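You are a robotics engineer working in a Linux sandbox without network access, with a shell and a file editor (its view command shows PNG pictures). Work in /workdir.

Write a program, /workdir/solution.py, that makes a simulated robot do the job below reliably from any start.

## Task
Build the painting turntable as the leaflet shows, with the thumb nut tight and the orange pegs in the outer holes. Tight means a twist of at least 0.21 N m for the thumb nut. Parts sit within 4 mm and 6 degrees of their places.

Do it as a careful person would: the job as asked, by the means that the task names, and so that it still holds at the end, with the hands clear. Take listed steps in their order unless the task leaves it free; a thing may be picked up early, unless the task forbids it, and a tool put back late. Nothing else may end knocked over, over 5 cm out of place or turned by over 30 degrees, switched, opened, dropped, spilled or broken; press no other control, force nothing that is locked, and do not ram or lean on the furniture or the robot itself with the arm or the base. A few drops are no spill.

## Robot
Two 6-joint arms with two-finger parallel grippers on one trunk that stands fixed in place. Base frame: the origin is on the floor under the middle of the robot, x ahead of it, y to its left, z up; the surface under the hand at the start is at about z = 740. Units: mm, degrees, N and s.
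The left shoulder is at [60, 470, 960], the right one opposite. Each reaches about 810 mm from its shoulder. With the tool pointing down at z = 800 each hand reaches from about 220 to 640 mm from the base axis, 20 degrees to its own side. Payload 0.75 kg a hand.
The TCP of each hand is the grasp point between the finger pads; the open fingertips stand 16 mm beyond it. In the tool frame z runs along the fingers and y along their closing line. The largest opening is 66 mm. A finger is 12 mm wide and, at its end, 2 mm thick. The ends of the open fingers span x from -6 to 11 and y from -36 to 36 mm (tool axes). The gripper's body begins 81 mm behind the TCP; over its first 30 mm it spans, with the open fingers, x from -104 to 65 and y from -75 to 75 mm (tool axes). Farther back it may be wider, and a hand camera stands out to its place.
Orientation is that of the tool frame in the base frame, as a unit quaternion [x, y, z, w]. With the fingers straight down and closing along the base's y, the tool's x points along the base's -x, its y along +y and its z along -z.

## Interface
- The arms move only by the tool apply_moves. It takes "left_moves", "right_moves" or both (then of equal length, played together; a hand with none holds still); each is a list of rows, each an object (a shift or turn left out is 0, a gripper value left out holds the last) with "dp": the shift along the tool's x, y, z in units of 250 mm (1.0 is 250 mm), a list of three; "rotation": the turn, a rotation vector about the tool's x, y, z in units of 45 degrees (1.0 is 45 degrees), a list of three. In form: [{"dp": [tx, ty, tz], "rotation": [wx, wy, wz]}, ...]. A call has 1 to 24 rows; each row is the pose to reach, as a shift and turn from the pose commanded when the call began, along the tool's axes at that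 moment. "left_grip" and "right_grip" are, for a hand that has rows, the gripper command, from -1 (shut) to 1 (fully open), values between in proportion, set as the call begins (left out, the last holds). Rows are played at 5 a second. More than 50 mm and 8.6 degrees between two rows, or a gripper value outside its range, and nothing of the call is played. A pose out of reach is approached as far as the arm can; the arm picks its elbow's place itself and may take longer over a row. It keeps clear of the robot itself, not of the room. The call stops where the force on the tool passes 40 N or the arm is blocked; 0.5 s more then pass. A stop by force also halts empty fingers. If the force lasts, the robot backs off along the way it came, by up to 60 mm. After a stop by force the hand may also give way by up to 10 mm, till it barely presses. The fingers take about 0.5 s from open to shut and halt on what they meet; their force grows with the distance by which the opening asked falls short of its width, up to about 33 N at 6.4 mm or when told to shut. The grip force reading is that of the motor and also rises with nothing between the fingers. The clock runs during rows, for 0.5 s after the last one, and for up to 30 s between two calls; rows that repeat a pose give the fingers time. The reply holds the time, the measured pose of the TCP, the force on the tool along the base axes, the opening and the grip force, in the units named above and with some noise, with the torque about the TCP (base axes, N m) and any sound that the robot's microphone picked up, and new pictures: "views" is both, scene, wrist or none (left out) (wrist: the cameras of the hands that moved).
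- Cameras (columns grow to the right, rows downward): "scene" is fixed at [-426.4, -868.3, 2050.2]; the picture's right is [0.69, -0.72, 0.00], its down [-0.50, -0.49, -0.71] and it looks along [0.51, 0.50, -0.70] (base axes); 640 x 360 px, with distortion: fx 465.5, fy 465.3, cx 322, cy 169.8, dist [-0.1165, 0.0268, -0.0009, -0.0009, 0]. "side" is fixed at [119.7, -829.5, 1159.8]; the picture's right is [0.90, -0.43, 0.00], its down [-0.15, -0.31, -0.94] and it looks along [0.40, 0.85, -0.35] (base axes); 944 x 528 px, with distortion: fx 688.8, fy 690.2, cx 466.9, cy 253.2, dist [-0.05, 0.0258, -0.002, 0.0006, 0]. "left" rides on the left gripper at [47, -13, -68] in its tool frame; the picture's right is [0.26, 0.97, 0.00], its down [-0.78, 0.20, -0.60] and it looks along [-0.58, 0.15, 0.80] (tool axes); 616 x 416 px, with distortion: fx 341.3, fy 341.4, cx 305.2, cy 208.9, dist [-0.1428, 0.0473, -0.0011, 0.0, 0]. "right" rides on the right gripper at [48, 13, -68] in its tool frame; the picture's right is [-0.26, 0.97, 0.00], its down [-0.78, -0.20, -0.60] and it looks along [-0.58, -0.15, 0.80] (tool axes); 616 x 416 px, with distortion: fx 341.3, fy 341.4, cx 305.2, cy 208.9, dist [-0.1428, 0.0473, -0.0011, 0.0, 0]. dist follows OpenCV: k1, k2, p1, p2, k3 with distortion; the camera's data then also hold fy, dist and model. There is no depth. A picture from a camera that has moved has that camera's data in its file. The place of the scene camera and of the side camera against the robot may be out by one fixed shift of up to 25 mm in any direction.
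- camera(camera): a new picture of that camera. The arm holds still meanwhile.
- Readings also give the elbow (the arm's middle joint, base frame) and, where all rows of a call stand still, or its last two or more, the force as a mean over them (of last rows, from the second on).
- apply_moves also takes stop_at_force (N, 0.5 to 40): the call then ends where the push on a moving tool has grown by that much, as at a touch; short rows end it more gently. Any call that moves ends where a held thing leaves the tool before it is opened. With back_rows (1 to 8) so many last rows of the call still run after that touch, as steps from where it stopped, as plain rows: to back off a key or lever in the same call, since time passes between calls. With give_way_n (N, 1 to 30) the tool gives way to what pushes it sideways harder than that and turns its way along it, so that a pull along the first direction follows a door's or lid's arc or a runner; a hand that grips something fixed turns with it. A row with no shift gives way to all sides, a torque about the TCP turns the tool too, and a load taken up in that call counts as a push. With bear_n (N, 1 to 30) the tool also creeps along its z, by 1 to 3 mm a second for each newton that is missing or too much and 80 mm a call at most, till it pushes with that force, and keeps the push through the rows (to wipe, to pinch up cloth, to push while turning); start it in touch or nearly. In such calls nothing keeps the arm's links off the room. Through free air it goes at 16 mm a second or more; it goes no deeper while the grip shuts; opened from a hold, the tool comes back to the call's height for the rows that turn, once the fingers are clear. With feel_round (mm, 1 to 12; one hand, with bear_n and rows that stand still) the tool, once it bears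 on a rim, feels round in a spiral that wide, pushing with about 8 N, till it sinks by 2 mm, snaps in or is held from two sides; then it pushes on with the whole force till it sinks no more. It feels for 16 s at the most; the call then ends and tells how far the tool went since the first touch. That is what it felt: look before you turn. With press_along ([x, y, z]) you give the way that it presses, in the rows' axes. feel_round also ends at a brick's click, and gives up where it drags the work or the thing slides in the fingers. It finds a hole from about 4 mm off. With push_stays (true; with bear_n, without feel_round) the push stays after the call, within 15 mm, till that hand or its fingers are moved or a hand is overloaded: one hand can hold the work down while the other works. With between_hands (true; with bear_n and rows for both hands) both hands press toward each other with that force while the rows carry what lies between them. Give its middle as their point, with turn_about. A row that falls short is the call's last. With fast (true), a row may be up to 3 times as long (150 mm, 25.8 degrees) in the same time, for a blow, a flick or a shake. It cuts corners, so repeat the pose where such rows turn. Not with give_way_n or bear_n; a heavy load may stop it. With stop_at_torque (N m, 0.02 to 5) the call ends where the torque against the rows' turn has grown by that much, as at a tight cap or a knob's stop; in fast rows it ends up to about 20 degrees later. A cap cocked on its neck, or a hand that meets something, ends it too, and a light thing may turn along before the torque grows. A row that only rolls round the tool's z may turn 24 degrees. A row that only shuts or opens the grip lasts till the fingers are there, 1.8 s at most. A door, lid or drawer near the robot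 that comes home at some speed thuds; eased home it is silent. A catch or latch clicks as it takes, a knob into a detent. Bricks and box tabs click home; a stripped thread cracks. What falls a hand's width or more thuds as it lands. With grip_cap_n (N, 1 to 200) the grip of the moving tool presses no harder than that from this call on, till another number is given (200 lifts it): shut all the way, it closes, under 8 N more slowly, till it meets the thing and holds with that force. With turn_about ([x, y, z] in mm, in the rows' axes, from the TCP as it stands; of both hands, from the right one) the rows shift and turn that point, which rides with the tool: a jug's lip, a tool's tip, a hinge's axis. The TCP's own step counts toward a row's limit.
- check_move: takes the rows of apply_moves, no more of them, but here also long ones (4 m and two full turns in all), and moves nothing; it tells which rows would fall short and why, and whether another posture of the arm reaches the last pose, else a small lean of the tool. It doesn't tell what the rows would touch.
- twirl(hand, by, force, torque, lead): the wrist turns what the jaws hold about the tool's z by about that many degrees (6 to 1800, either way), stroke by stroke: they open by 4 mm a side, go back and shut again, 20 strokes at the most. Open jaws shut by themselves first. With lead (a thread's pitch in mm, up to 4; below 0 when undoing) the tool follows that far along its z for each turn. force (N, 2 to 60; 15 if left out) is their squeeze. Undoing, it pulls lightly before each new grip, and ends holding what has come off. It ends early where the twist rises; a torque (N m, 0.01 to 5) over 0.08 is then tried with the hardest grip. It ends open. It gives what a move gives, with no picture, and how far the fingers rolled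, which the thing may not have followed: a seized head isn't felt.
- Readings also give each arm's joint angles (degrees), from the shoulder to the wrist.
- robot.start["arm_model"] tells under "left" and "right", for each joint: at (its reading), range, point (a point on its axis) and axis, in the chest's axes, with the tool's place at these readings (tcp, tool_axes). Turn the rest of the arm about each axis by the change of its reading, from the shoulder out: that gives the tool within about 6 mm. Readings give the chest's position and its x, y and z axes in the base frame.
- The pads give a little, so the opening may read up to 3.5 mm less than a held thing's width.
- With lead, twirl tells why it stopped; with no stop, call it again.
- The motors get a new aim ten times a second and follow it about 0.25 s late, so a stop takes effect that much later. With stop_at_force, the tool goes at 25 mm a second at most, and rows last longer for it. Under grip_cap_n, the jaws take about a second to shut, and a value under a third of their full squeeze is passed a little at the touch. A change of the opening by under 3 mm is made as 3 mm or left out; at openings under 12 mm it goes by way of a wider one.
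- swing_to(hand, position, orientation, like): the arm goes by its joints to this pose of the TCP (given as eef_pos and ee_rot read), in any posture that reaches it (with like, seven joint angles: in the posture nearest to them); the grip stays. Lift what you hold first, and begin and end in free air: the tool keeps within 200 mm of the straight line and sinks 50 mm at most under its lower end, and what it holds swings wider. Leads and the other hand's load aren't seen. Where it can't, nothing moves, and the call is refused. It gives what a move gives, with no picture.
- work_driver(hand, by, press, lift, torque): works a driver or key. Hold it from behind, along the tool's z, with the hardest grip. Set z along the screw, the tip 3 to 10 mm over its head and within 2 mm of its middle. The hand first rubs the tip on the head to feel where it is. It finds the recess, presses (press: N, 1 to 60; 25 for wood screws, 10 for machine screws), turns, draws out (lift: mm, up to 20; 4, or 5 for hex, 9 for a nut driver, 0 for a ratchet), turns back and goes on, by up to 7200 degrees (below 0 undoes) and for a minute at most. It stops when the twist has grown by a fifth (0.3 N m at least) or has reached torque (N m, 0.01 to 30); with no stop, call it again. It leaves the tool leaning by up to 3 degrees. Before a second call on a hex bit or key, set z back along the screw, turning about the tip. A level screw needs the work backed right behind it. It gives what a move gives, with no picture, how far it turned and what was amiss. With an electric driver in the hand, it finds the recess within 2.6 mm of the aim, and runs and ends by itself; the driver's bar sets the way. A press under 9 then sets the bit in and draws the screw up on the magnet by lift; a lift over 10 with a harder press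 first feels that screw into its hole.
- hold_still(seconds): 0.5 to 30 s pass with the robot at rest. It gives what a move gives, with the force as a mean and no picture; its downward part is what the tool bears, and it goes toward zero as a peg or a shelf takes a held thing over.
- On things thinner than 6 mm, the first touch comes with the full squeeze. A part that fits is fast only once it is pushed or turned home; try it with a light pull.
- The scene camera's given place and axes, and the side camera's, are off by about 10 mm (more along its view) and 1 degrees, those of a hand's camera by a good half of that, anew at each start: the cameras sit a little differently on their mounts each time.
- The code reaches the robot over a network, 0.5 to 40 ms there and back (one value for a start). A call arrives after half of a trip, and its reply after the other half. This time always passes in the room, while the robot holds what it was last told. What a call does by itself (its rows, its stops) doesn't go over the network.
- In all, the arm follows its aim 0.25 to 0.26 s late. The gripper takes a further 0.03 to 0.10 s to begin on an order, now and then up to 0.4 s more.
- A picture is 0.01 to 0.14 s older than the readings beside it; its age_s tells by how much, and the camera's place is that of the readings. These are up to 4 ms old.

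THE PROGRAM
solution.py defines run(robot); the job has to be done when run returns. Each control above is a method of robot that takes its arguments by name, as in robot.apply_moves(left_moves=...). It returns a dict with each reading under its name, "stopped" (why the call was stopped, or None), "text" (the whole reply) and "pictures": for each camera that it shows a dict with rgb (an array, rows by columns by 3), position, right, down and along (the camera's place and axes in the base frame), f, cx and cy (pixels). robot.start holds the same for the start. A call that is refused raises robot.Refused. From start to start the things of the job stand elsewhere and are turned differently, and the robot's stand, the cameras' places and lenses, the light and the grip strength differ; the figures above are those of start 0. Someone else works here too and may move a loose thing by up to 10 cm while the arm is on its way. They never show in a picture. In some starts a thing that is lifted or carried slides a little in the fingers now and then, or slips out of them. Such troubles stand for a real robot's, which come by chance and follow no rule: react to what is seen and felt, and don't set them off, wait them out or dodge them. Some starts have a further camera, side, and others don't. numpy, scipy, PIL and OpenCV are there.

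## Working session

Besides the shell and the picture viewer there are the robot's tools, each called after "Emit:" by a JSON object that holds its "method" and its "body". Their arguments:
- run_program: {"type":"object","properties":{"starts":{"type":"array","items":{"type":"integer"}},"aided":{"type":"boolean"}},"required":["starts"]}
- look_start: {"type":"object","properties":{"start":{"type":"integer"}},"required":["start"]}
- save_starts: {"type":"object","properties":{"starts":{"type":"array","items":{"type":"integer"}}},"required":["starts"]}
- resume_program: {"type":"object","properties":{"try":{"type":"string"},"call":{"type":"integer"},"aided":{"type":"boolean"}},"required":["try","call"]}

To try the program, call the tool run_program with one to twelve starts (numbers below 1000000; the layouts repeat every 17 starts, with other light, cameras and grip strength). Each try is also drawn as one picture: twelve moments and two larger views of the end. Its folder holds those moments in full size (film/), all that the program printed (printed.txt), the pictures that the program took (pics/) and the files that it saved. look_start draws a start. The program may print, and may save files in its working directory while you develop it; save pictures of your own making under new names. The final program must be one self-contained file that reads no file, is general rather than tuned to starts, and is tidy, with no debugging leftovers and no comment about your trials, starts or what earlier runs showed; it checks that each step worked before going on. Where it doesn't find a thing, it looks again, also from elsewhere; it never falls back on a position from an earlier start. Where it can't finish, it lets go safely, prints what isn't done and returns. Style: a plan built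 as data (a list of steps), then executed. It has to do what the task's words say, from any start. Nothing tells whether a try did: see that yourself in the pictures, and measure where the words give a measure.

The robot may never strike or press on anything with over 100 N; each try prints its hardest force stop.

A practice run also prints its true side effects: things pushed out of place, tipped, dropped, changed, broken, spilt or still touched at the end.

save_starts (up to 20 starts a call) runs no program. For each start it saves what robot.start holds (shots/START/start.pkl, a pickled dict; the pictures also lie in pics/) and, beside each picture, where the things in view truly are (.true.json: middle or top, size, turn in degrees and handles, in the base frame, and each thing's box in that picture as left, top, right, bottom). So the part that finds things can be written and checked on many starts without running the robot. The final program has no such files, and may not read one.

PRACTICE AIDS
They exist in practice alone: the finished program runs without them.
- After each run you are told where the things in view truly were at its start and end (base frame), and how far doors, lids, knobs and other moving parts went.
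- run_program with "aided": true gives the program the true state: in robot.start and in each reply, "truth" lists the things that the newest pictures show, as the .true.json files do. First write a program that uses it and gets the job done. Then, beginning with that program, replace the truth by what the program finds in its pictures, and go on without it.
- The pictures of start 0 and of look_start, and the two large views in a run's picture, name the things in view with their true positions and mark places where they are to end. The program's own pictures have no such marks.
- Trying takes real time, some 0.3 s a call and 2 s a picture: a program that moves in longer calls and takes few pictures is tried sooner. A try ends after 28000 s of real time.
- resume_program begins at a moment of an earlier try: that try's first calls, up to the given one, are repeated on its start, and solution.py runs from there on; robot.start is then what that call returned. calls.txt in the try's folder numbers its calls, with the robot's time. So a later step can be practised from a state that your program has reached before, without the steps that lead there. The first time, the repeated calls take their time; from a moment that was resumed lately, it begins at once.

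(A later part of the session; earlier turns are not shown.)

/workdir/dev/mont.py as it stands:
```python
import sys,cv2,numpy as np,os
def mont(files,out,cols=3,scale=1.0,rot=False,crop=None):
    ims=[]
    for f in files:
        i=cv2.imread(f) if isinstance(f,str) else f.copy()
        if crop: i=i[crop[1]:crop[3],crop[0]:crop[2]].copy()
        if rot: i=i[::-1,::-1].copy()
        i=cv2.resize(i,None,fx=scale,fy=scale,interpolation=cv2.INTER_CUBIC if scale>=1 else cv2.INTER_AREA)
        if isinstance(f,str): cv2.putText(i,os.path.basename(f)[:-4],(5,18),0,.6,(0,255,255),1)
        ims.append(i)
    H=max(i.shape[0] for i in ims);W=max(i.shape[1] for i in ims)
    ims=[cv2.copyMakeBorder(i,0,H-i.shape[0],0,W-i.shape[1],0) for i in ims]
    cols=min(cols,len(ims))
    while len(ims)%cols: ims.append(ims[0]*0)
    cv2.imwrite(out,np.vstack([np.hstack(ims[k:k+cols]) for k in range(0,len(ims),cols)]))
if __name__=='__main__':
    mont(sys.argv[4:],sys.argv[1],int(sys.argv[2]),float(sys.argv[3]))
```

```bash
cd /workdir && sed -n 1010,1615p solution.py
```

```text
                pull = np.einsum('n,nij,ni->j', trust, slopes, misses) + self.values / self.doubts ** 2
                change = -np.linalg.solve(normal, pull)
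            self.values = self.values + change
        for arm, setting in zip(self.arms, self.settings(self.values)):
            arm.offsets, arm.mount, arm.footing = setting


# ---------------------------------------------------------------- the parts

def turns(period, step):
    return [turn('z', angle) for angle in np.arange(0, period, step)]


@dataclass(eq=False)
class Kind:
    """How parts of one kind are found and held."""
    shape: Shape
    count: int
    side: str          # the arm on whose side they lie
    top: float         # the height at which their colour shows from above
    patch: tuple       # the length and width of that patch
    stances: list      # the ways in which one may rest on the table under the patch
    alike: list = ()   # the turns after which it is the same
    grips: list = ()   # its width between the fingers, and where their tips come down to, facing along y
    far_grips: list = ()   # further ones, good enough to draw it nearer
    holes: tuple = ()  # where along its x it can be raked nearer with the fingertips
    feet: tuple = ((0, 0, 0),)   # the points that must enter its seat


AS_IS = [np.eye(4)]
ROUND = turns(360, 15)
FLIPPED = shift(z=ARM_HEIGHT) @ turn('x', 180)
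PEG_LYING = shift(z=8.9) @ turn('y', 98.5) @ shift(z=-PEG_HEIGHT / 2)
POST_LYING = shift(z=10) @ turn('y', 90) @ shift(z=-POST_HEIGHT / 2)

STRIPS = Kind(STRIP, 1, 'right', STRIP_HEIGHT, (190, 40), AS_IS)
CROSS_ARMS = Kind(CROSS_ARM, 2, 'right', ARM_HEIGHT, (170, 22), AS_IS + [FLIPPED], turns(360, 180),
                  [(ARM_WIDTH, side @ shift(-34, 0, 2.5)) for side in AS_IS + [FLIPPED]],
                  [(ARM_WIDTH, side @ shift(-60, 0, 2.5)) for side in AS_IS + [FLIPPED]], (-OUTER_HOLE, OUTER_HOLE))
HUBS = Kind(HUB, 1, 'right', HUB_BODY, (58, 58), turns(90, 10), turns(360, 90),
            [(58, yaw @ shift(z=10)) for yaw in turns(90, 15)],
            [(8, yaw @ shift(z=HUB_BODY + 10)) for yaw in turns(90, 15)])
BEARINGS = Kind(BEARING, 1, 'right', 9, (25, 25), AS_IS, ROUND, [(30, shift(z=1.5))], holes=(0,))
NUTS = Kind(NUT, 1, 'right', NUT_HEIGHT, (31, 31), turns(30, 10), turns(360, 30),
            [(NUT_WIDTH, shift(-TIP[0], 0, 4))],
            [(NUT_WIDTH, yaw @ shift(-6, 0, 8)) for yaw in turns(30, 10)], (0,))
PEGS = Kind(PEG, 4, 'right', 20, (18, 18), AS_IS + [shift(z=7)] + [yaw @ PEG_LYING for yaw in turns(360, 20)],
            ROUND, [(13, shift(z=PEG_COLLAR + 4.5))],
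            [(PEG_HEIGHT, shift(3, 0, PEG_HEIGHT / 2) @ turn('y', -90) @ turn('z', yaw)) for yaw in (90, -90)])
PANELS = Kind(PANEL, 4, 'left', RACK_FLOOR + PANEL_HEIGHT, (188, 5), [shift(z=RACK_FLOOR)], turns(360, 180),
              [(3, shift(x, 0, PANEL_HEIGHT - 22)) for x in (0, -25)], feet=((-92, 0, 0), (92, 0, 0)))
POSTS = Kind(POST, 4, 'left', POST_HEIGHT, (20, 20), turns(90, 10), turns(360, 90),
             [(20, shift(z=POST_HEIGHT - 25))],
             [(20 * np.abs(yaw[0]).sum(), yaw @ shift(z=POST_HEIGHT - 15)) for yaw in turns(90, 15)])
KINDS = {kind.shape: kind for kind in (STRIPS, CROSS_ARMS, HUBS, BEARINGS, NUTS, PEGS, PANELS, POSTS)}
TURNING = (HUB, CROSS_ARM, NUT, PEG)

# How parts may come to rest after a fall: a post on its side, or the others on the base.
FALLEN = [replace(POSTS, top=20, patch=(POST_HEIGHT, 20), stances=[POST_LYING])]
FALLEN += [replace(kind, top=kind.top + BASE_HEIGHT, stances=[lifted(pose, BASE_HEIGHT) for pose in kind.stances])
           for kind in (CROSS_ARMS, BEARINGS, NUTS, PEGS)]


@dataclass(eq=False)
class Thing:
    shape: Shape
    pose: np.ndarray
    fitted: bool = False

    @property
    def kind(self):
        return KINDS[self.shape]

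    @property
    def middle(self):
        return put(self.pose, (self.shape.skin.min(0) + self.shape.skin.max(0)) / 2)


def joined(things):
    """Several things as one, in the axes of the first."""
    shape = Shape('joined')
    for thing in things:
        shape.join(thing.shape, inv(things[0].pose) @ thing.pose)
    return Thing(shape, things[0].pose)


class Bench:
    """What is known to stand on the table."""

    def __init__(self):
        self.base = Thing(BASE, np.eye(4), fitted=True)
        self.things = [self.base, Thing(STAND, shift(z=TABLE))]

    def loose(self, shape):
        return [thing for thing in self.things if thing.shape is shape and not thing.fitted]

    def fitted(self, shape):
        """In the order in which they were fitted."""
        return [thing for thing in self.things if thing.shape is shape and thing.fitted]

    def add_fitted(self, thing, pose):
        self.things.remove(thing)
        self.things.append(thing)
        thing.pose, thing.fitted = pose, True

    def move_base(self, pose):
        change = pose @ inv(self.base.pose)
        for thing in self.things:
            if thing.fitted:
                thing.pose = change @ thing.pose

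    def spin(self, degrees):
        """The hub has turned, with all that it carries."""
        change = self.base.pose @ turn('z', degrees) @ inv(self.base.pose)
        for thing in self.turning():
            thing.pose = change @ thing.pose

    def turning(self):
        return [thing for shape in TURNING for thing in self.fitted(shape)]

    def standing(self):
        return [self.base] + self.fitted(POST)

    def solids(self, *without):
        """All that can hide a thing from a camera."""
        return np.vstack([NO_SOLIDS] + [thing.shape.solids_at(thing.pose) for thing in self.things
                                        if thing not in without and thing.shape is not RACK])

    def clearance(self, shape, pose, without=(), further=()):
        """How near a shape at this pose comes to the walls and the things on the table."""
        gap = min(FAR, (WALLS - put(pose, shape.skin)[:, :2]).min())
        for thing in [*self.things, *further]:
            if thing not in without:
                relative = inv(thing.pose) @ pose
                gap = min(gap, thing.shape.gap_to(shape.points_at(relative)),
                          shape.gap_to(thing.shape.points_at(inv(relative))))
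        return gap


# ---------------------------------------------------------------- finding things

CELL = 2.0
AREAS = {'right': ((200, 840), (-560, 170)), 'left': ((200, 860), (90, 520))}


def patch_filter(patch, yaw):
    """Answers to a patch of this size and turn that stands out from its surroundings."""
    offsets = np.arange(-(patch[0] // 4) - 6, patch[0] // 4 + 7) * CELL
    x, y, _ = np.abs(put(turn('z', -yaw), cuboid(offsets, offsets, [0]))).T
    outside = np.hypot(x, y) - patch[0] / 2
    if patch[0] != patch[1]:
        outside = np.maximum(x - patch[0] / 2, y - patch[1] / 2)
    inner, rim = outside <= 0, (outside > 2) & (outside < 10)
    return np.float32(inner / inner.sum() - rim / rim.sum()).reshape(len(offsets), -1)


def candidates(kind, pictures, known):
    """The likeliest places of a kind, from its colour as seen from above."""
    xs, ys = [np.arange(*span, CELL) for span in AREAS[kind.side]]
    points = np.dstack(np.meshgrid(xs, ys, [TABLE + kind.top], indexing='ij'))
    total, weight = 0.0, 0.05
    for picture in pictures:
        unexplained = np.ones_like(picture.free)
        for thing in known:
            if thing.shape.colour == kind.shape.colour and thing.shape is not kind.shape:
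                cover(unexplained, picture.project(thing.shape.points_at(thing.pose)))
        pixels = picture.project(points)
        sharpness = (300 / norm(points - at(picture.pose), axis=2)) ** 4
        sharpness *= sample(cv2.erode(unexplained, np.ones((5, 5))), pixels)
        total = total + sharpness * sample(picture.colour(kind.shape.colour), pixels)
        weight = weight + sharpness * sample(picture.free, pixels)
    plan = np.float32(total / weight)
    yaws = [0] if kind.patch[0] == kind.patch[1] else np.arange(0, 180, min(4, kind.patch[1] / 2))
    best, best_yaw = np.full(plan.shape, -1.0), np.zeros(plan.shape)
    for yaw in yaws:
        answer = cv2.filter2D(plan, -1, patch_filter(kind.patch, yaw))
        best_yaw[answer > best] = yaw
        best = np.maximum(best, answer)
    for _ in range(kind.count + 4):
        cell = np.unravel_index(best.argmax(), best.shape)
        if best[cell] < 0.1:
            return
        yaw = best_yaw[cell] if len(yaws) > 1 else bearing_of(points[cell] - pictures[0].arm.shoulder)
        place = shift(*points[cell][:2], TABLE) @ turn('z', yaw)
        local = np.abs(put(inv(place), points))
        best[(local[..., 0] < kind.patch[0] / 2 + 8) & (local[..., 1] < kind.patch[1] / 2 + 8)] = -1
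        yield place


def best_views(shape, pose, pictures, others, count=4):
    def worth(picture):
        sight = Sight(picture, shape, pose, others)
        return sight.weights.sum() / max(sight.whole, 1) * picture.scale(at(pose))
    return sorted(pictures, key=worth, reverse=True)[:count]


RESTING = [3, 3, 1, 0.01, 0.01, 5]


def examine(shape, stances, pictures, others, half, swing=4.0, doubt=RESTING):
    """The best fit of a resting thing within half mm and swing degrees of one of the stances."""
    def steps(pose, half, swing, fineness):
        if shape in (BEARING, PEG) and abs(pose[2, 2]) > 0.9:
            swing = 0.0
        return grid(x=(half, fineness), y=(half, fineness), rz=(swing, 100 / span * fineness))

    span = shape.span_at(stances[0])
    pictures = best_views(shape, stances[0], pictures, others)
    rough = sorted((seek(shape, [pose], pictures, steps(pose, half, swing, 2.0), 2.0, others)
                    for pose in stances), key=lambda found: -found[1])
    fits = []
    for pose, score in rough[:3]:
        if score > 0.8 * rough[0][1] or not fits:
            pose, _ = seek(shape, [pose], pictures, steps(pose, 3, 500 / span, 1.0), 1.0, others)
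            fits.append(refine([(picture, shape) for picture in pictures], pose, doubt, others, reach=1.5))
    return max(fits, key=lambda fit: (fit.match + 0.3 * fit.tint) * min(1, fit.seen / 0.4))


def side_up(pose, pictures, others):
    """The pose of a cross arm, notch up or down as the edges across its top tell."""
    pose = pose if pose[2, 2] > 0 else pose @ FLIPPED
    _, score = seek(NOTCH, [pose], best_views(NOTCH, pose, pictures, others), grid(x=(1.5, 0.5)), 1.0, others)
    return pose if score > 0.12 else pose @ FLIPPED


def find(kind, pictures, bench):
    """Adds the missing parts of a kind to the bench; returns places that may hide more."""
    doubtful = []
    for place in candidates(kind, pictures, bench.things):
        known = [thing for thing in bench.things if thing.shape is kind.shape]
        if len(known) == kind.count:
            break
        spot = at(place) + UP * (kind.top - 2)
        if any(thing.shape.gap_to(put(inv(thing.pose), [spot])) < 6 for thing in known):
            continue
        others = bench.solids()
        stances = [place @ stance for stance in kind.stances]
        stances = [pose for pose in stances if distance_to(others, Thing(kind.shape, pose).middle[None]) > 0]
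        if stances:
            swing = 4.0 if kind.patch[0] != kind.patch[1] else 0.0
            fit = examine(kind.shape, stances, pictures, others, 8.0, swing)
            if kind.shape is CROSS_ARM:
                fit.pose = side_up(fit.pose, pictures, others)
            fit.pose[2, 3] = min(stances, key=lambda pose: norm((pose - fit.pose)[2] * (9, 9, 9, 1)))[2, 3]
            thing = Thing(kind.shape, fit.pose)
            if fit.good(0.56, 0.3, 0.3) and all(norm(thing.middle - other.middle) > 14 for other in known):
                bench.things.append(thing)
            elif fit.tint > 0.3:
                doubtful.append((fit.match + 0.3 * fit.tint, spot))
    return [spot for _, spot in sorted(doubtful, key=lambda entry: -entry[0])]


def find_leaflet(pictures, bench):
    middle = shift(165, 0, 6 - BASE_HEIGHT) @ bench.base.pose
    pictures = best_views(LEAFLET, middle, pictures, bench.solids(), 6)
    pose, _ = seek(LEAFLET, [shift(y=y) @ middle for y in spread(100, 50)], pictures,
                   grid(x=(48, 4), y=(28, 4), rz=(9, 1.5)), 4.0, bench.solids())
    return refine([(picture, LEAFLET) for picture in pictures], pose, [5, 5, 1, 0.01, 1, 3],
                  bench.solids(), reach=5.0)


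# ---------------------------------------------------------------- handling things

PINCH = np.array([3.2, 0.0, 13.0])
TILTS = (0, 12, -12, 24, -24, 36, -36, 44, -44, 49, -49, -53, -57, -62)
LYING_TILTS = tuple(sign * tilt for tilt in range(42, 155, 14) for sign in (1, -1))
HOVER = 50.0
SURVEY = {'right': [(320, -40), (330, -260), (330, -470), (560, -480), (720, -440), (720, -240), (540, -260)],
          'left': [(680, 250), (700, 400), (560, 320), (430, 390), (430, 200)]}


def hold_at(spot, tilt):
    """The tool's pose in a part's axes, with its lowest corner at the spot's height."""
    rise = 2.8 * np.cos(np.radians(tilt)) + 5.0 * abs(np.sin(np.radians(tilt)))
    return spot @ shift(z=rise) @ turn('y', tilt) @ DOWN @ shift(*-PINCH)


def view_pose(arm, point, azimuth, slant, distance, roll, pitch=0.0):
    """The tool's pose from which the camera sees a point, pitch degrees away from the fingers."""
    camera = (shift(*point) @ turn('z', -arm.sign * azimuth) @ turn('y', -slant) @ DOWN
              @ turn('z', 90 - arm.sign * roll) @ shift(z=-distance) @ turn('x', -pitch))
    return camera @ inv(arm.mount)


@dataclass
class Load:
    thing: Thing
    pose: np.ndarray   # in the tool's axes
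    meant: np.ndarray  # the same, as it was planned
    width: float       # the opening that was read when it was taken


@dataclass
class Grasp:
    cost: float
    tool: np.ndarray
    width: float
    opening: float


class Hands:
    """Moves the arms clear of things, and takes and sets down parts."""

    def __init__(self, robot):
        self.arms = {side: Arm(robot, side) for side in ('right', 'left')}
        self.bench = Bench()

    def other(self, arm):
        return self.arms['left' if arm.side == 'right' else 'right']

    # -- getting about

    def bodies(self, arm, pose):
        """The hand and its load at a pose."""
        loads = [Thing(arm.load.thing.shape, pose @ arm.load.pose)] if arm.load else []
        return [Thing(arm.hand, pose)] + loads

    def hiding(self, arm, *without):
        """All that can hide the given things from a camera while this arm is at work."""
        held = [arm.load.thing] if arm.load else []
        bodies = self.bodies(arm, arm.pose)[:1 if set(held) & set(without) else 2]
        return np.vstack([self.bench.solids(*held, *without)] + [body.shape.solids_at(body.pose) for body in bodies])

    def room(self, arm, pose, further=()):
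        """How near the hand and its load come to anything at this pose."""
        other = self.other(arm)
        without = [hand.load.thing for hand in (arm, other) if hand.load]
        further = [*self.bodies(other, other.pose), *further]
        return min(min(self.bench.clearance(body.shape, body.pose, without, further),
                       put(body.pose, body.shape.skin)[:, 2].min() - TABLE) for body in self.bodies(arm, pose))

    def raised(self, arm, pose, height):
        """Joint angles above a pose, drawn toward the shoulder as far as the reach needs."""
        lowest = at(pose)[2] - 16
        if arm.load:
            lowest = min(lowest, put(pose @ arm.load.pose, arm.load.thing.shape.skin)[:, 2].min())
        pose = lifted(pose, max(0.0, height - lowest))
        inward = unit((arm.shoulder - at(pose)) * (1, 1, 0))
        for distance in range(0, 200, 8):
            joints = arm.joints_for(shift(*inward * distance) @ pose, slack=4.0)
            if joints is not None:
                return joints
        return arm.joints_for(self.rest_pose(arm))

    def routes(self, arm, pose):
        """Ways to a pose, as joint angles to pass: ever higher ones, then with the hand drawn in."""
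        for height in (0, 800, 870, 900, 950):
            yield [self.raised(arm, end, height) for end in (arm.pose, pose)]
        folded = arm.joints_for(self.rest_pose(arm))[1:]
        for height in (900, 0):
            first, last = [self.raised(arm, end, height) for end in (arm.pose, pose)]
            yield [first, np.r_[first[0], folded], np.r_[last[0], folded], last]

    def travel(self, arm, pose):
        """Goes to a pose by the first way that keeps well clear of everything."""
        goal, ends = arm.needed(pose), np.array([at(arm.pose), at(pose)])
        enough = min(25.0, 0.85 * self.room(arm, arm.pose), 0.85 * self.room(arm, pose))

        def spare(joints, pace):
            tool = arm.pose_at(joints)
            under_way = pace > 20 and norm(ends - at(tool), axis=1).min() > 60
            return self.room(arm, tool) - (25.0 if under_way else enough)

        best = -np.inf, None
        for route in self.routes(arm, pose):
            legs = list(zip([arm.joints] + route, route + [goal], [20.0] + [42.0] * (len(route) - 1) + [20.0]))
            legs = [leg for leg in legs if np.abs(leg[1] - leg[0]).max() > 0.05] or legs[-1:]
            least = min(spare(joints, pace) for start, end, pace in legs for joints in arm.rows_to(start, end, 25.0))
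            best = max(best, (least, legs), key=lambda entry: entry[0])
            if least >= 0:
                break
        if best[0] < -20:
            raise Trouble('there is no free way for the %s hand' % arm.side)
        arm.follow([leg[1] for leg in best[1]], [leg[2] for leg in best[1]])
        arm.free_height = at(pose)[2]

    def rest_pose(self, arm):
        point = np.array([250, arm.sign * 440, 1020])
        return shift(*point) @ turn('z', bearing_of(point - arm.shoulder)) @ DOWN

    def park(self, arm):
        if not arm.station and norm(at(arm.pose) - at(self.rest_pose(arm))) > 30:
            self.travel(arm, self.rest_pose(arm))

    def use(self, side):
        arm = self.arms[side]
        self.park(self.other(arm))
        return arm

    def stay(self, arm):
        """The hand remains where it is, as a thing that the other must keep clear of."""
        arm.station = Thing(arm.hand, arm.pose)
        self.bench.things.append(arm.station)

    def dismiss(self, arm):
        if arm.station:
            self.bench.things.remove(arm.station)
        arm.station = None

    def suits(self, arm, pose):
        return arm.at_ease(pose) and self.room(arm, pose) > 20

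    def views_of(self, arm, point, distance):
        """Reachable poses from which to look at a point, each from another side."""
        radial = -arm.sign * bearing_of(point - arm.shoulder)
        for swing, least, roll in ((0, 0, 150), (50, 25, 60), (-50, 25, 150), (0, 35, 0), (110, 20, -90)):
            for slant in range(least, 61, 5):
                pose = view_pose(arm, point, radial + swing, slant, distance, roll)
                if self.suits(arm, pose):
                    yield pose
                    break

    def lookout(self, arm, tool, clear):
        """A pose a little back from a grasp, with a good view of it."""
        pose = lifted(tool, clear + 5) @ shift(z=-25)
        return pose if arm.at_ease(pose) and self.room(arm, pose) > 10 else lifted(tool, HOVER)

    def look_from(self, arm, pose):
        self.travel(arm, pose)
        return arm.look()

    # -- choosing grasps

    def rate(self, arm, tool, width, without, rise=HOVER):
        """The cost of opening or shutting the fingers at this pose, and the best opening."""
        joints = [arm.joints_for(lifted(tool, height), slack=-2.0) for height in (0, rise)]
        if joints[0] is None or joints[1] is None or abs(tool[2, 1]) > 0.3:
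            return None
        if np.abs(joints[1] - joints[0]).max() > 40:
            return None
        strain = ((max(0, 56 - joints[1][2]) / 9) ** 2 + max(0, 40 - min(joints[0][4], joints[1][4])) / 6
                  + 2 * max(0, joints[0][1] - 65) + abs(joints[0][5]) / 400)
        best = None
        for spare in (22, 12):
            opening = min(round(width + spare), round(WIDEST))
            hand = hand_shape(opening)
            gap = min(self.bench.clearance(hand, lifted(tool, height), without) for height in (4, 20, rise))
            gap = min(gap, put(tool, hand.skin[hand.skin[:, 2] < -10])[:, 2].min() - TABLE + 1)
            cost = strain + 25 / max(gap, 0.1) + 10 / spare
            if gap > 2.0 and (best is None or cost < best.cost):
                best = Grasp(cost, tool, width, opening)
            if gap > 8:
                break
        return best

    def cheapest(self, arm, tools, width, without, rise=HOVER):
        rated = [self.rate(arm, tool, width, without, rise) for tool in tools]
        return min(filter(None, rated), key=lambda grasp: grasp.cost, default=None)

    def choose_grasp(self, arm, thing, places, tilts=TILTS, rise=HOVER, grips=None):
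        """The best way to take a thing so that it can be let go at one of the places."""
        best = None
        for tilt, (width, spot) in itertools.product(tilts, grips or thing.kind.grips):
            hold = hold_at(spot, tilt)
            if (best and abs(tilt) / 8 + 3 > best.cost) or (places[0] @ hold)[2, 2] > 0:
                continue
            take = self.cheapest(arm, [thing.pose @ same @ hold for same in thing.kind.alike], width, (thing,))
            leave = take and self.cheapest(arm, [place @ hold for place in places], width, (thing,), rise)
            if leave:
                take.cost += leave.cost + (abs(tilt) + abs(spot[0, 3])) / 8
                if best is None or take.cost < best.cost:
                    best = take
        return best

    # -- finding things

    def missing(self, side):
        return [kind for kind in KINDS.values() if kind.side == side
                and sum(thing.shape is kind.shape for thing in self.bench.things) < kind.count]

    def survey(self, arm):
        """Looks the arm's side of the table over until all its parts are known."""
        pictures = []
        for sweep in range(3):
            for x, y in SURVEY[arm.side]:
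                views = list(self.views_of(arm, np.array([x, y, TABLE + 10]), 340))
                if views:
                    pictures.append(self.look_from(arm, views[sweep % len(views)]))
            for kinds in (KINDS.values(), [*KINDS.values(), *FALLEN]):
                doubtful = [spot for kind in kinds if KINDS[kind.shape] in self.missing(arm.side)
                            for spot in find(kind, pictures, self.bench)[:2]]
                if not self.missing(arm.side):
                    return
                for spot in doubtful:
                    for pose in list(self.views_of(arm, spot, 200))[sweep:sweep + 2]:
                        pictures.append(self.look_from(arm, pose))
            pictures = pictures[-10:]

    def see_again(self, thing, pictures, half, yaws=AS_IS):
        """Measures a resting thing anew; False if it is not there."""
        others = self.bench.solids(thing)
        fit = examine(thing.shape, [thing.pose @ yaw for yaw in yaws], pictures, others, half)
        if fit.sure(0.15):
            thing.pose = fit.pose
        return fit.sure(0.15)

    def lose(self, thing):
        """Forgets where a part was and gives up the present try."""
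        self.bench.things.remove(thing)
        raise Trouble('the %s was not where it had been' % thing.shape.name)

    # -- taking and letting go

    def take(self, arm, thing, places, *how):
        """Takes a part in a way that lets it be brought to one of the places."""
        for _ in range(3):
            grasp = self.choose_grasp(arm, thing, places, *how)
            if grasp is None:
                raise Trouble('there is no way to take the %s' % thing.shape.name)
            hold, before = inv(thing.pose) @ grasp.tool, thing.pose
            clear = thing.shape.points_at(thing.pose)[:, 2].max() - put(grasp.tool, PINCH)[2] + 8
            arm.grip(grasp.opening + 20)
            pictures = [self.look_from(arm, self.lookout(arm, grasp.tool, clear))]
            if not self.see_again(thing, pictures, 10):
                self.lose(thing)
            if norm(at(thing.pose) - at(before)) < 8:
                break
        arm.settle(lifted(thing.pose @ hold, clear), 1.0)
        if not self.see_again(thing, pictures + [arm.look()], 4):
            self.lose(thing)
        arm.grip(grasp.opening)
        arm.peck(thing.pose @ hold, clear - 8)
        error = step_of(inv(arm.pose) @ thing.pose @ hold)
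        arm.grip(0)
        if not 0.65 * grasp.width - 1 < arm.width < grasp.width + 2.5:
            self.let_go(arm, grasp.opening)
            self.lose(thing)
        arm.load = Load(thing, motion(error * (1, 0, 1, 0, 1, 0)) @ inv(hold), inv(hold), arm.width)
        self.rise(arm, 40)
        self.see_load(arm, [arm.look()])

    def rise(self, arm, height):
        """Goes straight up, as far as the arm reaches."""
        start = arm.pose
        arm.goal = arm.joints.copy()
        for number, step in enumerate(np.linspace(8, height, max(0, int(np.ceil((height - 8) / 18))) + 1)):
            if arm.joints_for(lifted(start, step), slack=1.5) is not None:
                arm.steer(lifted(start, step), 0.3 if number else 0.0)

    def see_load(self, arm, pictures):
        """Measures how the part sits between the fingers, where it may slide and swing."""
        load, shape, tool = arm.load, arm.load.thing.shape, pictures[0].tool
        pivot, pose = tool @ shift(*PINCH), tool @ load.pose
        views, doubt = [(picture, shape) for picture in pictures], [1.5, 0.3, 1.0, 0.5, 2, 0.5]
        others = self.hiding(arm, load.thing) if pictures[1:] else NO_SOLIDS

        def search(start, jumps, steps, fineness):
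            poses = [pivot @ motion(jump) @ inv(pivot) @ start for jump in jumps]
            poses = [start] + [held for held in poses if shape.gap_to(put(inv(held), [at(pivot)])) < 5]
            return seek(shape, poses, pictures, steps, fineness, others, pivot)[0]

        def fit_near(start):
            found = search(start, grid(ry=(18, 6)), grid(x=(6, 1), z=(8, 1), ry=(3, 1.5)), 1.0)
            return refine(views, found, doubt, others, pivot, 1.0)

        fit, slid = refine(views, pose, doubt, others, pivot, 1.2), fit_near(pose)
        if 1 - slid.match + 0.01 * lean_of(inv(pose) @ slid.pose) < 0.8 * (1 - fit.match):
            fit = slid
        if fit.match < 0.72:
            slid = fit_near(search(tool @ load.meant, grid(x=(30, 10), z=(30, 10), ry=(40, 10)),
                                   grid(x=(6, 2), z=(6, 2), ry=(5, 2.5)), 2.0))
            if slid.good(max(0.7, fit.match + 0.2), 0.7 * fit.seen, 0.0):
                fit = slid
        if fit.sure(0.05):
            load.pose = inv(tool) @ fit.pose

    def let_go(self, arm, opening):
        """Opens the fingers and draws them straight up."""
        if arm.load:
            arm.load.thing.pose = arm.pose @ arm.load.pose
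        arm.load = None
        arm.grip(opening)
        self.rise(arm, 40)

    def best_place(self, arm, places, rise=HOVER):
        """Of these poses for the load, the one that the hand has most room for."""
        thing = arm.load.thing
        grasp = self.cheapest(arm, [place @ inv(arm.load.pose) for place in places], arm.load.width, (thing,), rise)
        if grasp is None:
            raise Trouble('the %s cannot be brought to its place' % thing.shape.name)
        return grasp.tool @ arm.load.pose, grasp.opening

    def set_down(self, arm, places):
        place, opening = self.best_place(arm, places)
        tool, thing = place @ inv(arm.load.pose), arm.load.thing
        mouth = SLOT_DEPTH if thing.shape is PANEL else 0.0
        self.travel(arm, lifted(tool, mouth + 25))
        arm.settle(lifted(tool, mouth + 7), 0.6 if mouth else 1.2)
        arm.peck(lifted(tool, -2), mouth + 5)
        self.let_go(arm, opening)
        thing.pose = place
        self.see_again(thing, [arm.look()], 6, POSTS.stances if thing.shape is POST else AS_IS)


# ---------------------------------------------------------------- getting ready

# Views of the base: azimuth, slant, distance and the camera's roll.
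FAR_VIEWS = [(30, 40, 340, 0), (20, 58, 380, 30), (0, 45, 300, 0), (80, 30, 300, 150), (140, 15, 230, -90),
             (100, 45, 300, -90), (60, 45, 380, -90), (60, 15, 230, -90), (-20, 45, 380, 120)]
NEAR_VIEWS = [(60, 20, 260, 0), (60, 5, 230, 150), (120, 30, 230, -90), (0, 30, 230, 60), (60, 10, 230, -90)]
BASE_SEARCH = [(550, 0), (550, 150), (550, -150), (420, 80), (420, -80)]    # where the cameras are aimed in turn
WORK_X, WORK_YAW = 332.0, -7.0    # turned so, its far side faces the left arm a little
LIFT = 9.0    # N with which the hand bears the base while it slides
LAST_STRETCH = 9    # steps of 7 mm
RAKE = 55.0
```

```bash
cd /workdir && sed -n 1865,2355p solution.py
```

```text
SNUG, FIRM, TIGHT = 0.07, 0.24, 0.28    # N m on the nut
NUT_GRIP = 8.0    # how far above the cross the fingertips turn it


@dataclass(eq=False)
class Seat:
    """Where a part belongs."""
    part: Shape
    host: tuple        # the kind of part that takes it, and which one of those
    pose: np.ndarray   # in the host's axes
    mouth: float       # how far above its place it begins to enter
    tilts: tuple = TILTS
    push: float = 10.0  # how far beyond its place the hand aims, to push it home


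class Builder(Preparer):
    """Fits the parts."""

    watch = None   # while one camera watches the other hand: the correction of its pose

    def host_of(self, seat):
        return self.bench.fitted(seat.host[0])[seat.host[1]]

    def posts_of(self, seat):
        point = put(self.bench.base.pose, at(seat.pose))
        return sorted(self.bench.fitted(POST), key=lambda post: norm(at(post.pose) - point))[:2]

    def place_of(self, seat):
        place = self.host_of(seat).pose @ seat.pose
        if seat.part is HUB:
            place = shift(*at(place)) @ turn('z', HELD_YAW)
        if seat.part is PANEL:
            a, b = [put(inv(place) @ post.pose, UP * POST_HEIGHT) * (1, 1, 0) for post in self.posts_of(seat)]
            place = place @ shift(*(a + b) / 2) @ turn('z', wrap(bearing_of(b - a), 180))
        return place

    def fetch(self, arm, seat):
        """Takes a part for a seat, by way of a free spot if need be."""
        place = self.place_of(seat)
        task = [place @ same for same in KINDS[seat.part].alike], seat.tilts, seat.mouth + 22
        for _ in range(5):
            things = [thing for thing in self.bench.loose(seat.part) if thing.pose[2, 2] * place[2, 2] > -0.5]
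            things.sort(key=lambda thing: norm(at(thing.pose) - arm.shoulder))
            for thing in things:
                if self.choose_grasp(arm, thing, *task):
                    return self.take(arm, thing, *task)
            if not things or seat.part is PANEL:    # a panel does not stand outside its rack
                break
            spots = self.free_places(arm, things[0])[::2]
            spots = [spot for spot in spots if self.choose_grasp(arm, Thing(seat.part, spot), *task)]
            if not spots:
                break
            self.move_aside(arm, things[0], spots)
        raise Trouble('no %s is at hand' % seat.part.name)

    # -- measuring the load and its seat

    def offset_of(self, things, picture, others, place, offset=np.eye(4), half=4.0, doubt=STANDING):
        """How far things seem shifted in a picture, near a place."""
        host, pivot = joined(things), shift(*at(place))
        pose = offset @ host.pose
        if half:
            steps = grid(x=(half, 1), y=(half, 1), rz=(doubt[5] // 1.5 * 1.5, 1.5))
            pose, _ = seek(host.shape, [pose], [picture], steps, 1.0, others, pivot)
        fit = refine([(picture, host.shape)], pose, doubt, others, pivot, 2.0, offset @ host.pose)
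        if half and fit.seen > 0.05 and fit.match < 0.4:
            raise Trouble('the %s is not where it was' % things[0].shape.name)
        return fit.pose @ inv(host.pose) if fit.good(0.45, 0.04, 0.2) else offset

    def landmarks(self, seat):
        return [self.host_of(seat)] if seat.part is PEG else self.bench.standing()

    def see_host(self, arm, seat, picture):
        """Measures what the load goes onto; returns how far the seat seems out of its place."""
        marks, turning = self.landmarks(seat), self.bench.turning()
        if seat.part is PEG:
            if picture.arm is not arm:
                self.see_cross(picture, 8, self.hiding(arm, *turning))
            return self.offset_of(marks, picture, self.hiding(arm, *marks), self.place_of(seat), doubt=SWINGING)
        offset = self.offset_of(marks, picture, self.hiding(arm, *marks), self.place_of(seat))
        if seat.host[0] is HUB and self.bench.fitted(CROSS_ARM):
            others = self.hiding(arm, *turning)
            self.see_cross(picture, 8, others, offset)
            offset = self.offset_of(turning, picture, others, self.place_of(seat), offset, 0.0)
        return offset

    def start_watch(self, holder, seat, place):
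        """A camera judges the depth of its own hand's load badly, so the other one watches."""
        arm, load, marks = self.other(holder), holder.load, joined(self.landmarks(seat))
        arm.grip(WIDEST)
        picture, lowered = arm.look(), place @ inv(load.pose)
        scenes = [(marks.shape, marks.pose, self.hiding(holder, *self.landmarks(seat)))]
        scenes += [(seat.part, tool @ load.pose, np.r_[self.bench.solids(load.thing), holder.hand.solids_at(tool)])
                   for tool in (holder.pose, lowered)]

        def worth(tool):
            picture.pose = tool @ arm.mount
            return min(Sight(picture, shape, pose, others).sharpness(pose, holder.pose)
                       for shape, pose, others in scenes)

        point = at(place) + UP * (seat.mouth + 10)
        views = [view_pose(arm, point, azimuth, slant, distance, 0, 16) for azimuth in range(15, 166, 15)
                 for slant in (68, 56, 44) for distance in (170, 220, 280)]
        views = [tool for tool in views if arm.at_ease(tool) and self.room(arm, tool, self.bodies(holder, lowered)) > 28]
        if not views:
            raise Trouble('there is no view of the %s' % seat.part.name)
        self.travel(arm, max(views, key=worth))
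        self.watch = np.eye(4)

    def watched(self, arm):
        """The other camera's picture, set to agree with this arm's; none if it does not watch."""
        if self.watch is None:
            return []
        picture = self.other(arm).look()
        picture.pose = self.watch @ picture.pose
        return [picture]

    def line_up(self, arm, seat, same):
        """Measures the load and its seat; returns the pose that the load must get."""
        pictures = [arm.look()] + ([] if self.watch is None else [self.other(arm).look()])
        offsets = [self.see_host(arm, seat, picture) for picture in pictures[::-1]]
        if pictures[1:]:
            self.watch = offsets[1] @ inv(offsets[0])
            pictures[1].pose = self.watch @ pictures[1].pose
        self.see_load(arm, pictures)
        return offsets[-1] @ self.place_of(seat) @ same

    def peg_is_in(self, arm, seat):
        """The cross dips under a peg that has missed its hole, so its height there tells too little."""
        picture, bar, place = self.watched(arm)[0], self.host_of(seat), self.place_of(seat)
        middle = shift(*at(self.bench.fitted(HUB)[0].pose)) @ turn('z', bearing_of(at(place) - at(bar.pose)))
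        dips = [middle @ turn('y', angle) @ inv(middle) for angle in np.arange(0, 9, 1.5)]
        shape, others = joined([bar]).shape, self.hiding(arm, bar)
        pose, _ = seek(shape, [dip @ bar.pose for dip in dips], [picture],
                       grid(x=(3, 1), y=(3, 1), rz=(3, 1)), 1.0, others, middle)
        fit = refine([(picture, shape)], pose, SEATED, others, place, 1.5)
        place, others = fit.pose @ seat.pose, self.hiding(arm, arm.load.thing, bar)
        pose, _ = seek(PEG, [lifted(place, height) for height in range(0, 13, 3)], [picture],
                       grid(x=(2, 1), y=(2, 1), z=(1.5, 0.75)), 1.0, others)
        return fit.good(0.5, 0.1) and at(pose)[2] - at(place)[2] < 5

    # -- putting the load in

    def misfit(self, arm, place):
        """How far the feet of the load are from their places."""
        feet = arm.load.thing.kind.feet
        return put(arm.pose @ arm.load.pose, feet) - put(place, feet)

    def height(self, arm, place):
        return self.misfit(arm, place)[:, 2].max()

    def enter(self, arm, seat, place):
        """Leads the load into the mouth of its seat."""
        tool, feet = place @ inv(arm.load.pose), put(arm.load.pose, KINDS[seat.part].feet)
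        arm.settle(lifted(tool, seat.mouth + 6), 0.5, feet)
        start = self.height(arm, place)
        arm.sink(tool, np.linspace(start, seat.mouth - 8, 5))
        if self.height(arm, place) > seat.mouth - 5 and arm.force[2] < 6:
            arm.sink(tool, np.linspace(seat.mouth - 8, seat.mouth - 12, 3))
        self.see_load(arm, [arm.look()] + self.watched(arm))
        return self.height(arm, place) < seat.mouth - 4.5 and norm(self.misfit(arm, place).mean(0)[:2]) < 4.5

    def lower(self, arm, seat, place):
        """Pushes the load down until it goes no further; tells whether it is then home."""
        tool, aim = place @ inv(arm.load.pose), self.height(arm, place) - 3
        arm.dip(lifted(tool, aim))
        while aim > -seat.push and self.height(arm, place) < aim + (6 if arm.force[2] > 4 else 14):
            step = np.clip(aim / 2, 4, 18)
            arm.sink(tool, np.linspace(aim, aim - step, 4))
            aim -= step
        self.see_load(arm, [arm.look()] + self.watched(arm))
        left = self.height(arm, place)
        arm.sink(tool, np.linspace(aim, left - 1, 3))
        return -12 < left < 2.5 and (seat.part is not PEG or self.peg_is_in(arm, seat))

    def insert(self, arm, seat, same):
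        self.travel(arm, lifted(self.place_of(seat) @ same @ inv(arm.load.pose), seat.mouth + 20))
        if seat.part in (PEG, POST, PANEL):
            self.start_watch(arm, seat, self.place_of(seat) @ same)
        for hop in HOPS:
            place = shift(*hop) @ self.line_up(arm, seat, same)
            if self.enter(arm, seat, place) and self.lower(arm, seat, place):
                return
            self.rise(arm, seat.mouth + 22 - self.height(arm, place))
        raise Trouble('the %s does not go in' % seat.part.name)

    def seems_seated(self, thing, picture):
        if thing in self.bench.turning():
            self.see_cross(picture, 8, self.bench.solids(*self.bench.turning()))
        others = self.bench.solids(thing)
        pose, _ = seek(thing.shape, [thing.pose], [picture], grid(x=(3, 1), y=(3, 1)), 1.0, others)
        fit = refine([(picture, thing.shape)], pose, SEATED, others, reach=1.5)
        off = step_of(inv(thing.pose) @ fit.pose)
        return fit.sure(0.1) and np.abs(off[1:3]).max() < 3.5 and norm(off[3:5]) < 5

    def check_seated(self, arm, thing):
        """Looks at a part that has been let go, from further sides if it does not seem right."""
        if not self.seems_seated(thing, arm.look()):
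            views = self.views_of(arm, thing.middle, 190)
            if not any(self.seems_seated(thing, self.look_from(arm, pose)) for pose in views):
                self.lose(thing)

    def fit(self, seat):
        kind = KINDS[seat.part]
        arm = self.use(kind.side)
        self.look_at_work(arm)
        if seat.part is PANEL:
            self.look_at_posts(arm, self.posts_of(seat))
        self.fetch(arm, seat)
        thing = arm.load.thing
        place, opening = self.best_place(arm, [self.place_of(seat) @ same for same in kind.alike], seat.mouth + 22)
        self.insert(arm, seat, inv(self.place_of(seat)) @ place)
        self.watch = None
        with suppress(Trouble):    # the part may have slid deeper into the fingers
            opening = min(opening, self.best_place(arm, [arm.pose @ arm.load.pose], 22)[1])
        self.let_go(arm, opening)
        self.bench.add_fitted(thing, self.place_of(seat))
        self.check_seated(arm, thing)

    # -- the panels

    def look_at_posts(self, arm, posts):
        """Measures how the posts lean in their sockets."""
        for post in posts:
            view = next(self.views_of(arm, put(post.pose, UP * POST_HEIGHT), 160), None)
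            if view is None:
                continue
            picture, others, base = self.look_from(arm, view), self.bench.solids(post), self.bench.base
            picture.pose = inv(self.offset_of([base], picture, self.bench.solids(base), post.pose)) @ picture.pose
            pose, _ = seek(POST, [post.pose], [picture], grid(rx=(3, 0.5), ry=(3, 0.5)), 0.8, others, post.pose)
            fit = refine([(picture, POST)], pose, [0.4, 0.4, 0.5, 2, 2, 2], others, pose, 1.5)
            if fit.good():
                post.pose = fit.pose

    # -- the cross and its nut

    def turn_cross(self, yaw, within):
        """Turns the cross until one of its arms points this way."""
        arm, upper, axis = self.use('right'), self.bench.fitted(CROSS_ARM)[-1], self.bench.base.pose
        for _ in range(4):
            self.look_at_work(arm)
            angle = wrap(yaw - yaw_of(upper.pose), 90)
            if abs(angle) < within:
                return
            swings = [axis @ turn('z', share * angle) @ inv(axis) for share in np.linspace(0, 1, 5)]
            grasp = self.choose_grasp(arm, upper, [swings[-1] @ upper.pose @ same for same in CROSS_ARMS.alike])
            if grasp is None:
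                raise Trouble('there is no way to take hold of the cross')
            tool = lifted(grasp.tool, 3)
            arm.grip(grasp.opening)
            self.travel(arm, lifted(tool, 45))
            arm.settle(lifted(tool, 25), 1.0)
            arm.peck(tool, 15)
            arm.grip(0)
            for swing in swings[1:]:
                arm.steer(swing @ tool, 0.3)
            self.bench.spin(angle)
            self.let_go(arm, grasp.opening)
        raise Trouble('the cross does not turn')

    def square_cross(self):
        self.turn_cross(yaw_of(self.bench.base.pose), 2.0)

    def hold_cross(self):
        """The left hand takes the end of a cross arm, so that the hub cannot turn."""
        self.turn_cross(HELD_YAW, 4.0)
        arm, hub = self.use('left'), self.bench.fitted(HUB)[0]
        end = hub.pose @ turn('z', 90 * round((HELD_YAW - yaw_of(hub.pose)) / 90)) @ shift(z=HUB_BODY)
        tool = end @ hold_at(shift(74, 0, 0), 60)
        arm.grip(44)
        self.travel(arm, lifted(tool, 47))
        arm.settle(lifted(tool, 24), 1.0)
        arm.peck(tool, 16)
        arm.grip(0)
        if abs(arm.width - ARM_WIDTH) > 4:
            self.let_go(arm, 44)
            raise Trouble('the left hand has missed the cross')
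        self.stay(arm)

    def free_cross(self):
        self.park(self.arms['right'])
        self.dismiss(self.arms['left'])
        self.let_go(self.arms['left'], 44)

    def measure_cross(self):
        """The arms have some play, so each is measured for itself once the nut has clamped them."""
        arm = self.use('right')
        self.look_at_work(arm)
        picture, axis = arm.look(), self.bench.base.pose
        for bar in self.bench.fitted(CROSS_ARM):
            others = self.bench.solids(bar)
            change = self.offset_of([bar], picture, others, bar.pose, doubt=SWINGING)
            bar.pose = axis @ turn('z', yaw_of(change)) @ inv(axis) @ bar.pose

    def stroke_start(self, arm, tools):
        """Of these poses, the one from which the wrist has half a turn clear of the left hand."""
        return min(tools, key=lambda tool: abs(arm.joints_for(tool, slack=200)[5] + 125))

    def start_nut(self, seat):
        """Sets the nut on the stud and turns it until a light pull does not lift it."""
        arm = self.use('right')
        self.fetch(arm, seat)
        nut, place = arm.load.thing, self.place_of(seat)
        tools = [place @ same @ inv(arm.load.pose) for same in NUTS.alike]
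        same = inv(place) @ self.stroke_start(arm, tools) @ arm.load.pose
        for hop in HOPS:
            self.travel(arm, lifted(self.place_of(seat) @ same @ inv(arm.load.pose), seat.mouth + 20))
            tool, feet = shift(*hop) @ self.line_up(arm, seat, same) @ inv(arm.load.pose), at(arm.load.pose)
            arm.settle(lifted(tool, seat.mouth + 7), 0.5, feet)
            arm.sink(tool, np.linspace(arm.miss(tool, feet)[2], seat.mouth - 5, 5))
            arm.roll(180)
            before = arm.pose
            arm.steer(before, force=UP * 8)
            rise = arm.miss(before)[2]
            arm.steer(before)
            if rise < 5.5:
                self.let_go(arm, 44)
                self.bench.add_fitted(nut, self.place_of(seat))
                return
            self.rise(arm, 20)
        raise Trouble('the nut does not take the thread')

    def straddle(self, arm, tool):
        """Brings the open fingers round the nut, clear of the cross; returns the wrist's own friction."""
        arm.grip(44)
        self.travel(arm, lifted(tool, 22))
        for _ in range(10):
            arm.peck(tool @ turn('z', -12), 8)
            friction = np.mean([arm.roll(4) for _ in range(3)])    # the hand sinks as the wrist turns
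            arm.learn(0.6)
            if -3 < arm.miss(tool)[2] < 1.5:
                return friction
        raise Trouble('the hand does not get to the height of the nut')

    def stroke(self, arm, tool):
        """Turns the nut by half a turn, or until it is tight; returns the most twist that it took."""
        friction = self.straddle(arm, tool)
        arm.grip(0)
        if abs(arm.width - NUT_WIDTH) > 4:
            self.lose(self.bench.fitted(NUT)[0])
        turned, twists = 10, [0.0, arm.roll(10) - friction]
        while turned < 180 and np.mean(twists[-2:]) < TIGHT and arm.width > NUT_WIDTH - 3:
            angle = min(180 - turned, 22 if max(twists[-2:]) < SNUG else 5)
            twists.append(arm.roll(angle) - friction)
            turned += angle
        rubbed = arm.miss(tool)[2] < 2 - NUT_GRIP    # a twist from fingertips on the cross does not count
        arm.roll(arm.joints[5] - arm.command[5])
        arm.grip(44)
        self.rise(arm, 22)
        return 0.0 if rubbed else np.convolve(twists, [0.5, 0.5]).max()

    def nut_is_down(self, arm, nut):
        """Looks from the side whether the nut lies on the cross."""
        cross, others = [thing for thing in self.bench.turning() if thing is not nut], self.bench.solids(nut)
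        views = [view_pose(arm, nut.middle, azimuth, 62, 150, 0, 16) for azimuth in (60, 45, 75, 30)]
        arm.grip(WIDEST)
        for view in [view for view in views if self.suits(arm, view)]:
            picture = self.look_from(arm, view)
            seated = self.offset_of(cross, picture, self.bench.solids(*cross), nut.pose, doubt=SEATED) @ nut.pose
            pose, _ = seek(NUT, [lifted(seated, height) for height in range(0, 9, 2)], [picture],
                           grid(x=(1, 0.5), y=(1, 0.5), z=(1, 0.5)), 1.0, others)
            if put(inv(seated), at(pose))[2] < 1.3:
                return True
        return False

    def tighten_nut(self, seat):
        """A grip that slips before the nut is tight must bring it to firm three times."""
        if not self.bench.fitted(NUT):
            self.start_nut(seat)
        arm, nut = self.use('right'), self.bench.fitted(NUT)[0]
        hold = hold_at(shift(-TIP[0], 0, NUT_GRIP), 0)
        tool, twists = self.stroke_start(arm, [nut.pose @ same @ hold for same in NUTS.alike]), []
        for _ in range(20):
            twists.append(self.stroke(arm, tool))
            if twists[-1] >= TIGHT or sum(twist >= FIRM for twist in twists) >= 3:
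                if self.nut_is_down(arm, nut):
                    return
                raise Trouble('the nut is hard to turn above its seat')
        raise Trouble('the nut does not get tight')

    # -- checking the whole, and troubles

    def inspect(self):
        """Looks the finished turntable over."""
        self.square_cross()
        arm = self.use('right')
        unseen = [thing for shape in (NUT, PEG, POST, PANEL) for thing in self.bench.fitted(shape)]
        for distance in (300, 240):
            for pose in self.views_of(arm, put(self.bench.base.pose, UP * 50), distance):
                picture = self.look_from(arm, pose)
                unseen = [thing for thing in unseen if not self.seems_seated(thing, picture)]
                if not unseen:
                    return
        raise Trouble('not seen in place: ' + ', '.join(thing.shape.name for thing in unseen))

    def free_hand(self, arm):
        """Backs off and sets down what the hand still holds."""
        with suppress(Trouble):
            arm.relax()
        if arm.load:
            arm.grip(0)
            if arm.width < 0.5 * arm.load.width:
                self.bench.things.remove(arm.load.thing)
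                arm.load = None
        if not arm.load:
            arm.grip(arm.width + 14)
        with suppress(Trouble):
            self.rise(arm, arm.free_height - at(arm.pose)[2])
        if arm.load:
            self.park(self.other(arm))
            self.see_load(arm, [arm.look()])
            self.set_down(arm, self.free_places(arm, arm.load.thing))

    def recover(self):
        self.watch = None
        for arm in self.arms.values():
            if not arm.station:
                self.free_hand(arm)
        for side in self.arms:
            if self.bench.loose(RACK) and self.missing(side):
                self.survey(self.use(side))

    def carry_out(self, step):
        """Tries a step until it has worked; False if it never does."""
        name, action, *details = step
        for attempt in range(TRIES):
            try:
                if attempt:
                    self.recover()
                action(self, *details)
                return True
            except Exception as trouble:    # a Trouble, a refused call or a measurement that makes no sense
                print('Trouble in the step "%s": %s' % (name, trouble))
        return False

    def stand_clear(self):
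        for arm in self.arms.values():
            self.dismiss(arm)
        for action, arm in itertools.product((self.free_hand, self.park), self.arms.values()):
            try:
                action(arm)
            except Exception as trouble:
                print('The %s hand is not clear: %s' % (arm.side, trouble))


# ---------------------------------------------------------------- the plan

SOCKET_DEPTH = 16.0
POST_TILTS = (0, -12, 12, -24, -36, -46)
ON_BASE, ON_HUB = (BASE, 0), (HUB, 0)
STUD = HUB_HEIGHT - HUB_BODY
NUT_SEAT = Seat(NUT, ON_HUB, shift(z=HUB_BODY + ARM_HEIGHT), STUD - ARM_HEIGHT, (0,))
PLAN = [
    ('calibrate the hands', Builder.calibrate),
    ('find the parts', Builder.find_parts),
    ('clear the way of the base', Builder.clear_way),
    ('draw the base nearer', Builder.draw_base),
    ('measure the base', Builder.measure_base),
    ('fit the bearing', Builder.fit, Seat(BEARING, ON_BASE, shift(), PIN_HEIGHT)),
    ('fit the hub', Builder.fit, Seat(HUB, ON_BASE, shift(z=BEARING_HEIGHT), PIN_HEIGHT - BEARING_HEIGHT)),
    ('fit the lower cross arm', Builder.fit, Seat(CROSS_ARM, ON_HUB, shift(z=HUB_BODY), STUD)),
    ('fit the upper cross arm', Builder.fit,
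     Seat(CROSS_ARM, ON_HUB, shift(z=HUB_BODY) @ turn('z', 90) @ FLIPPED, STUD - ARM_HEIGHT / 2)),
    ('hold the cross', Builder.hold_cross),
    ('start the thumb nut', Builder.start_nut, NUT_SEAT),
    ('tighten the thumb nut', Builder.tighten_nut, NUT_SEAT),
    ('let go of the cross', Builder.free_cross),
    ('measure the cross', Builder.measure_cross),
    *[('fit peg %d' % number, Builder.fit,
       Seat(PEG, (CROSS_ARM, bar), (FLIPPED if bar else shift()) @ shift(end * OUTER_HOLE, 0, ARM_HEIGHT - PEG_PIN),
            PEG_PIN, push=2.0))
      for number, (bar, end) in enumerate(itertools.product((0, 1), (1, -1)), 1)],
    ('square the cross with the base', Builder.square_cross),
    *[('fit post %d' % number, Builder.fit,
       Seat(POST, ON_BASE, shift(x * SOCKETS, y * SOCKETS, -SOCKET_DEPTH), SOCKET_DEPTH, POST_TILTS))
      for number, (x, y) in enumerate([(1, -1), (-1, -1), (1, 1), (-1, 1)], 1)],
    *[('fit panel %d' % number, Builder.fit,
       Seat(PANEL, ON_BASE, turn('z', yaw) @ shift(0, -SOCKETS), POST_HEIGHT - SOCKET_DEPTH, TILTS[:11]))
      for number, yaw in enumerate([0, 90, 270, 180], 1)],
    ('look the turntable over', Builder.inspect),
]


def run(robot):
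    builder = Builder(robot)
    done = len(list(itertools.takewhile(builder.carry_out, PLAN)))
    builder.stand_clear()
    if done < len(PLAN):
        print('Not done: ' + '; '.join(step[0] for step in PLAN[done:]))
    else:
        print('The turntable is built.')
```

```bash
cd /workdir && P=runs/071_start139/pics; python3 dev/mont.py tmp/m139.png 3 0.75 $P/426_right.png $P/429_right.png $P/436_right.png $P/447_right.png $P/450_right.png $P/453_right.png $P/460_right.png $P/463_right.png $P/511_right.png $P/513_right.png $P/515_right.png $P/517_right.png; sed -n 405,500p runs/071_start139/calls.txt | tr '\n' ';' | sed 's/ s apply_moves//g'
```

```text
405 771.6;406 773.9;407 775.2;408 776.5;409 777.8;410 778.9;411 779.6;412 787.7;413 789.6;414 790.3;415 792.6;416 794.7;417 796.8;418 798.9;419 800.2;420 805.5;421 807.2;422 808.3;423 809.6;424 811.0;425 812.1;426 813.2;427 814.3;428 820.1;429 823.0;430 823.7;431 824.4;432 825.1;433 826.5;434 827.4;435 828.5;436 829.6;437 830.7;438 831.9;439 833.0;440 834.1;441 835.2;442 836.1;443 836.9;444 838.2;445 839.5;446 840.6;447 841.7;448 847.8;449 850.7;450 851.4;451 852.3;452 853.0;453 854.3;454 855.2;455 856.5;456 857.6;457 858.8;458 865.2;459 868.1;460 868.9;461 871.2;462 871.9;463 873.9;464 874.6;465 876.7;466 877.4;467 879.1;468 879.8;469 881.7;470 882.4;471 884.1;472 884.8;473 892.4;474 893.3;475 894.0;476 902.4;477 903.3;478 904.0;479 909.0;480 909.7;481 911.6;482 912.3;483 914.3;484 915.0;485 917.1;486 917.8;487 920.0;488 920.7;489 926.9;490 928.2;491 928.9;492 930.7;493 931.4;494 937.4;495 938.7;496 939.4;497 948.3;498 949.0;499 950.8;500 951.5;
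```

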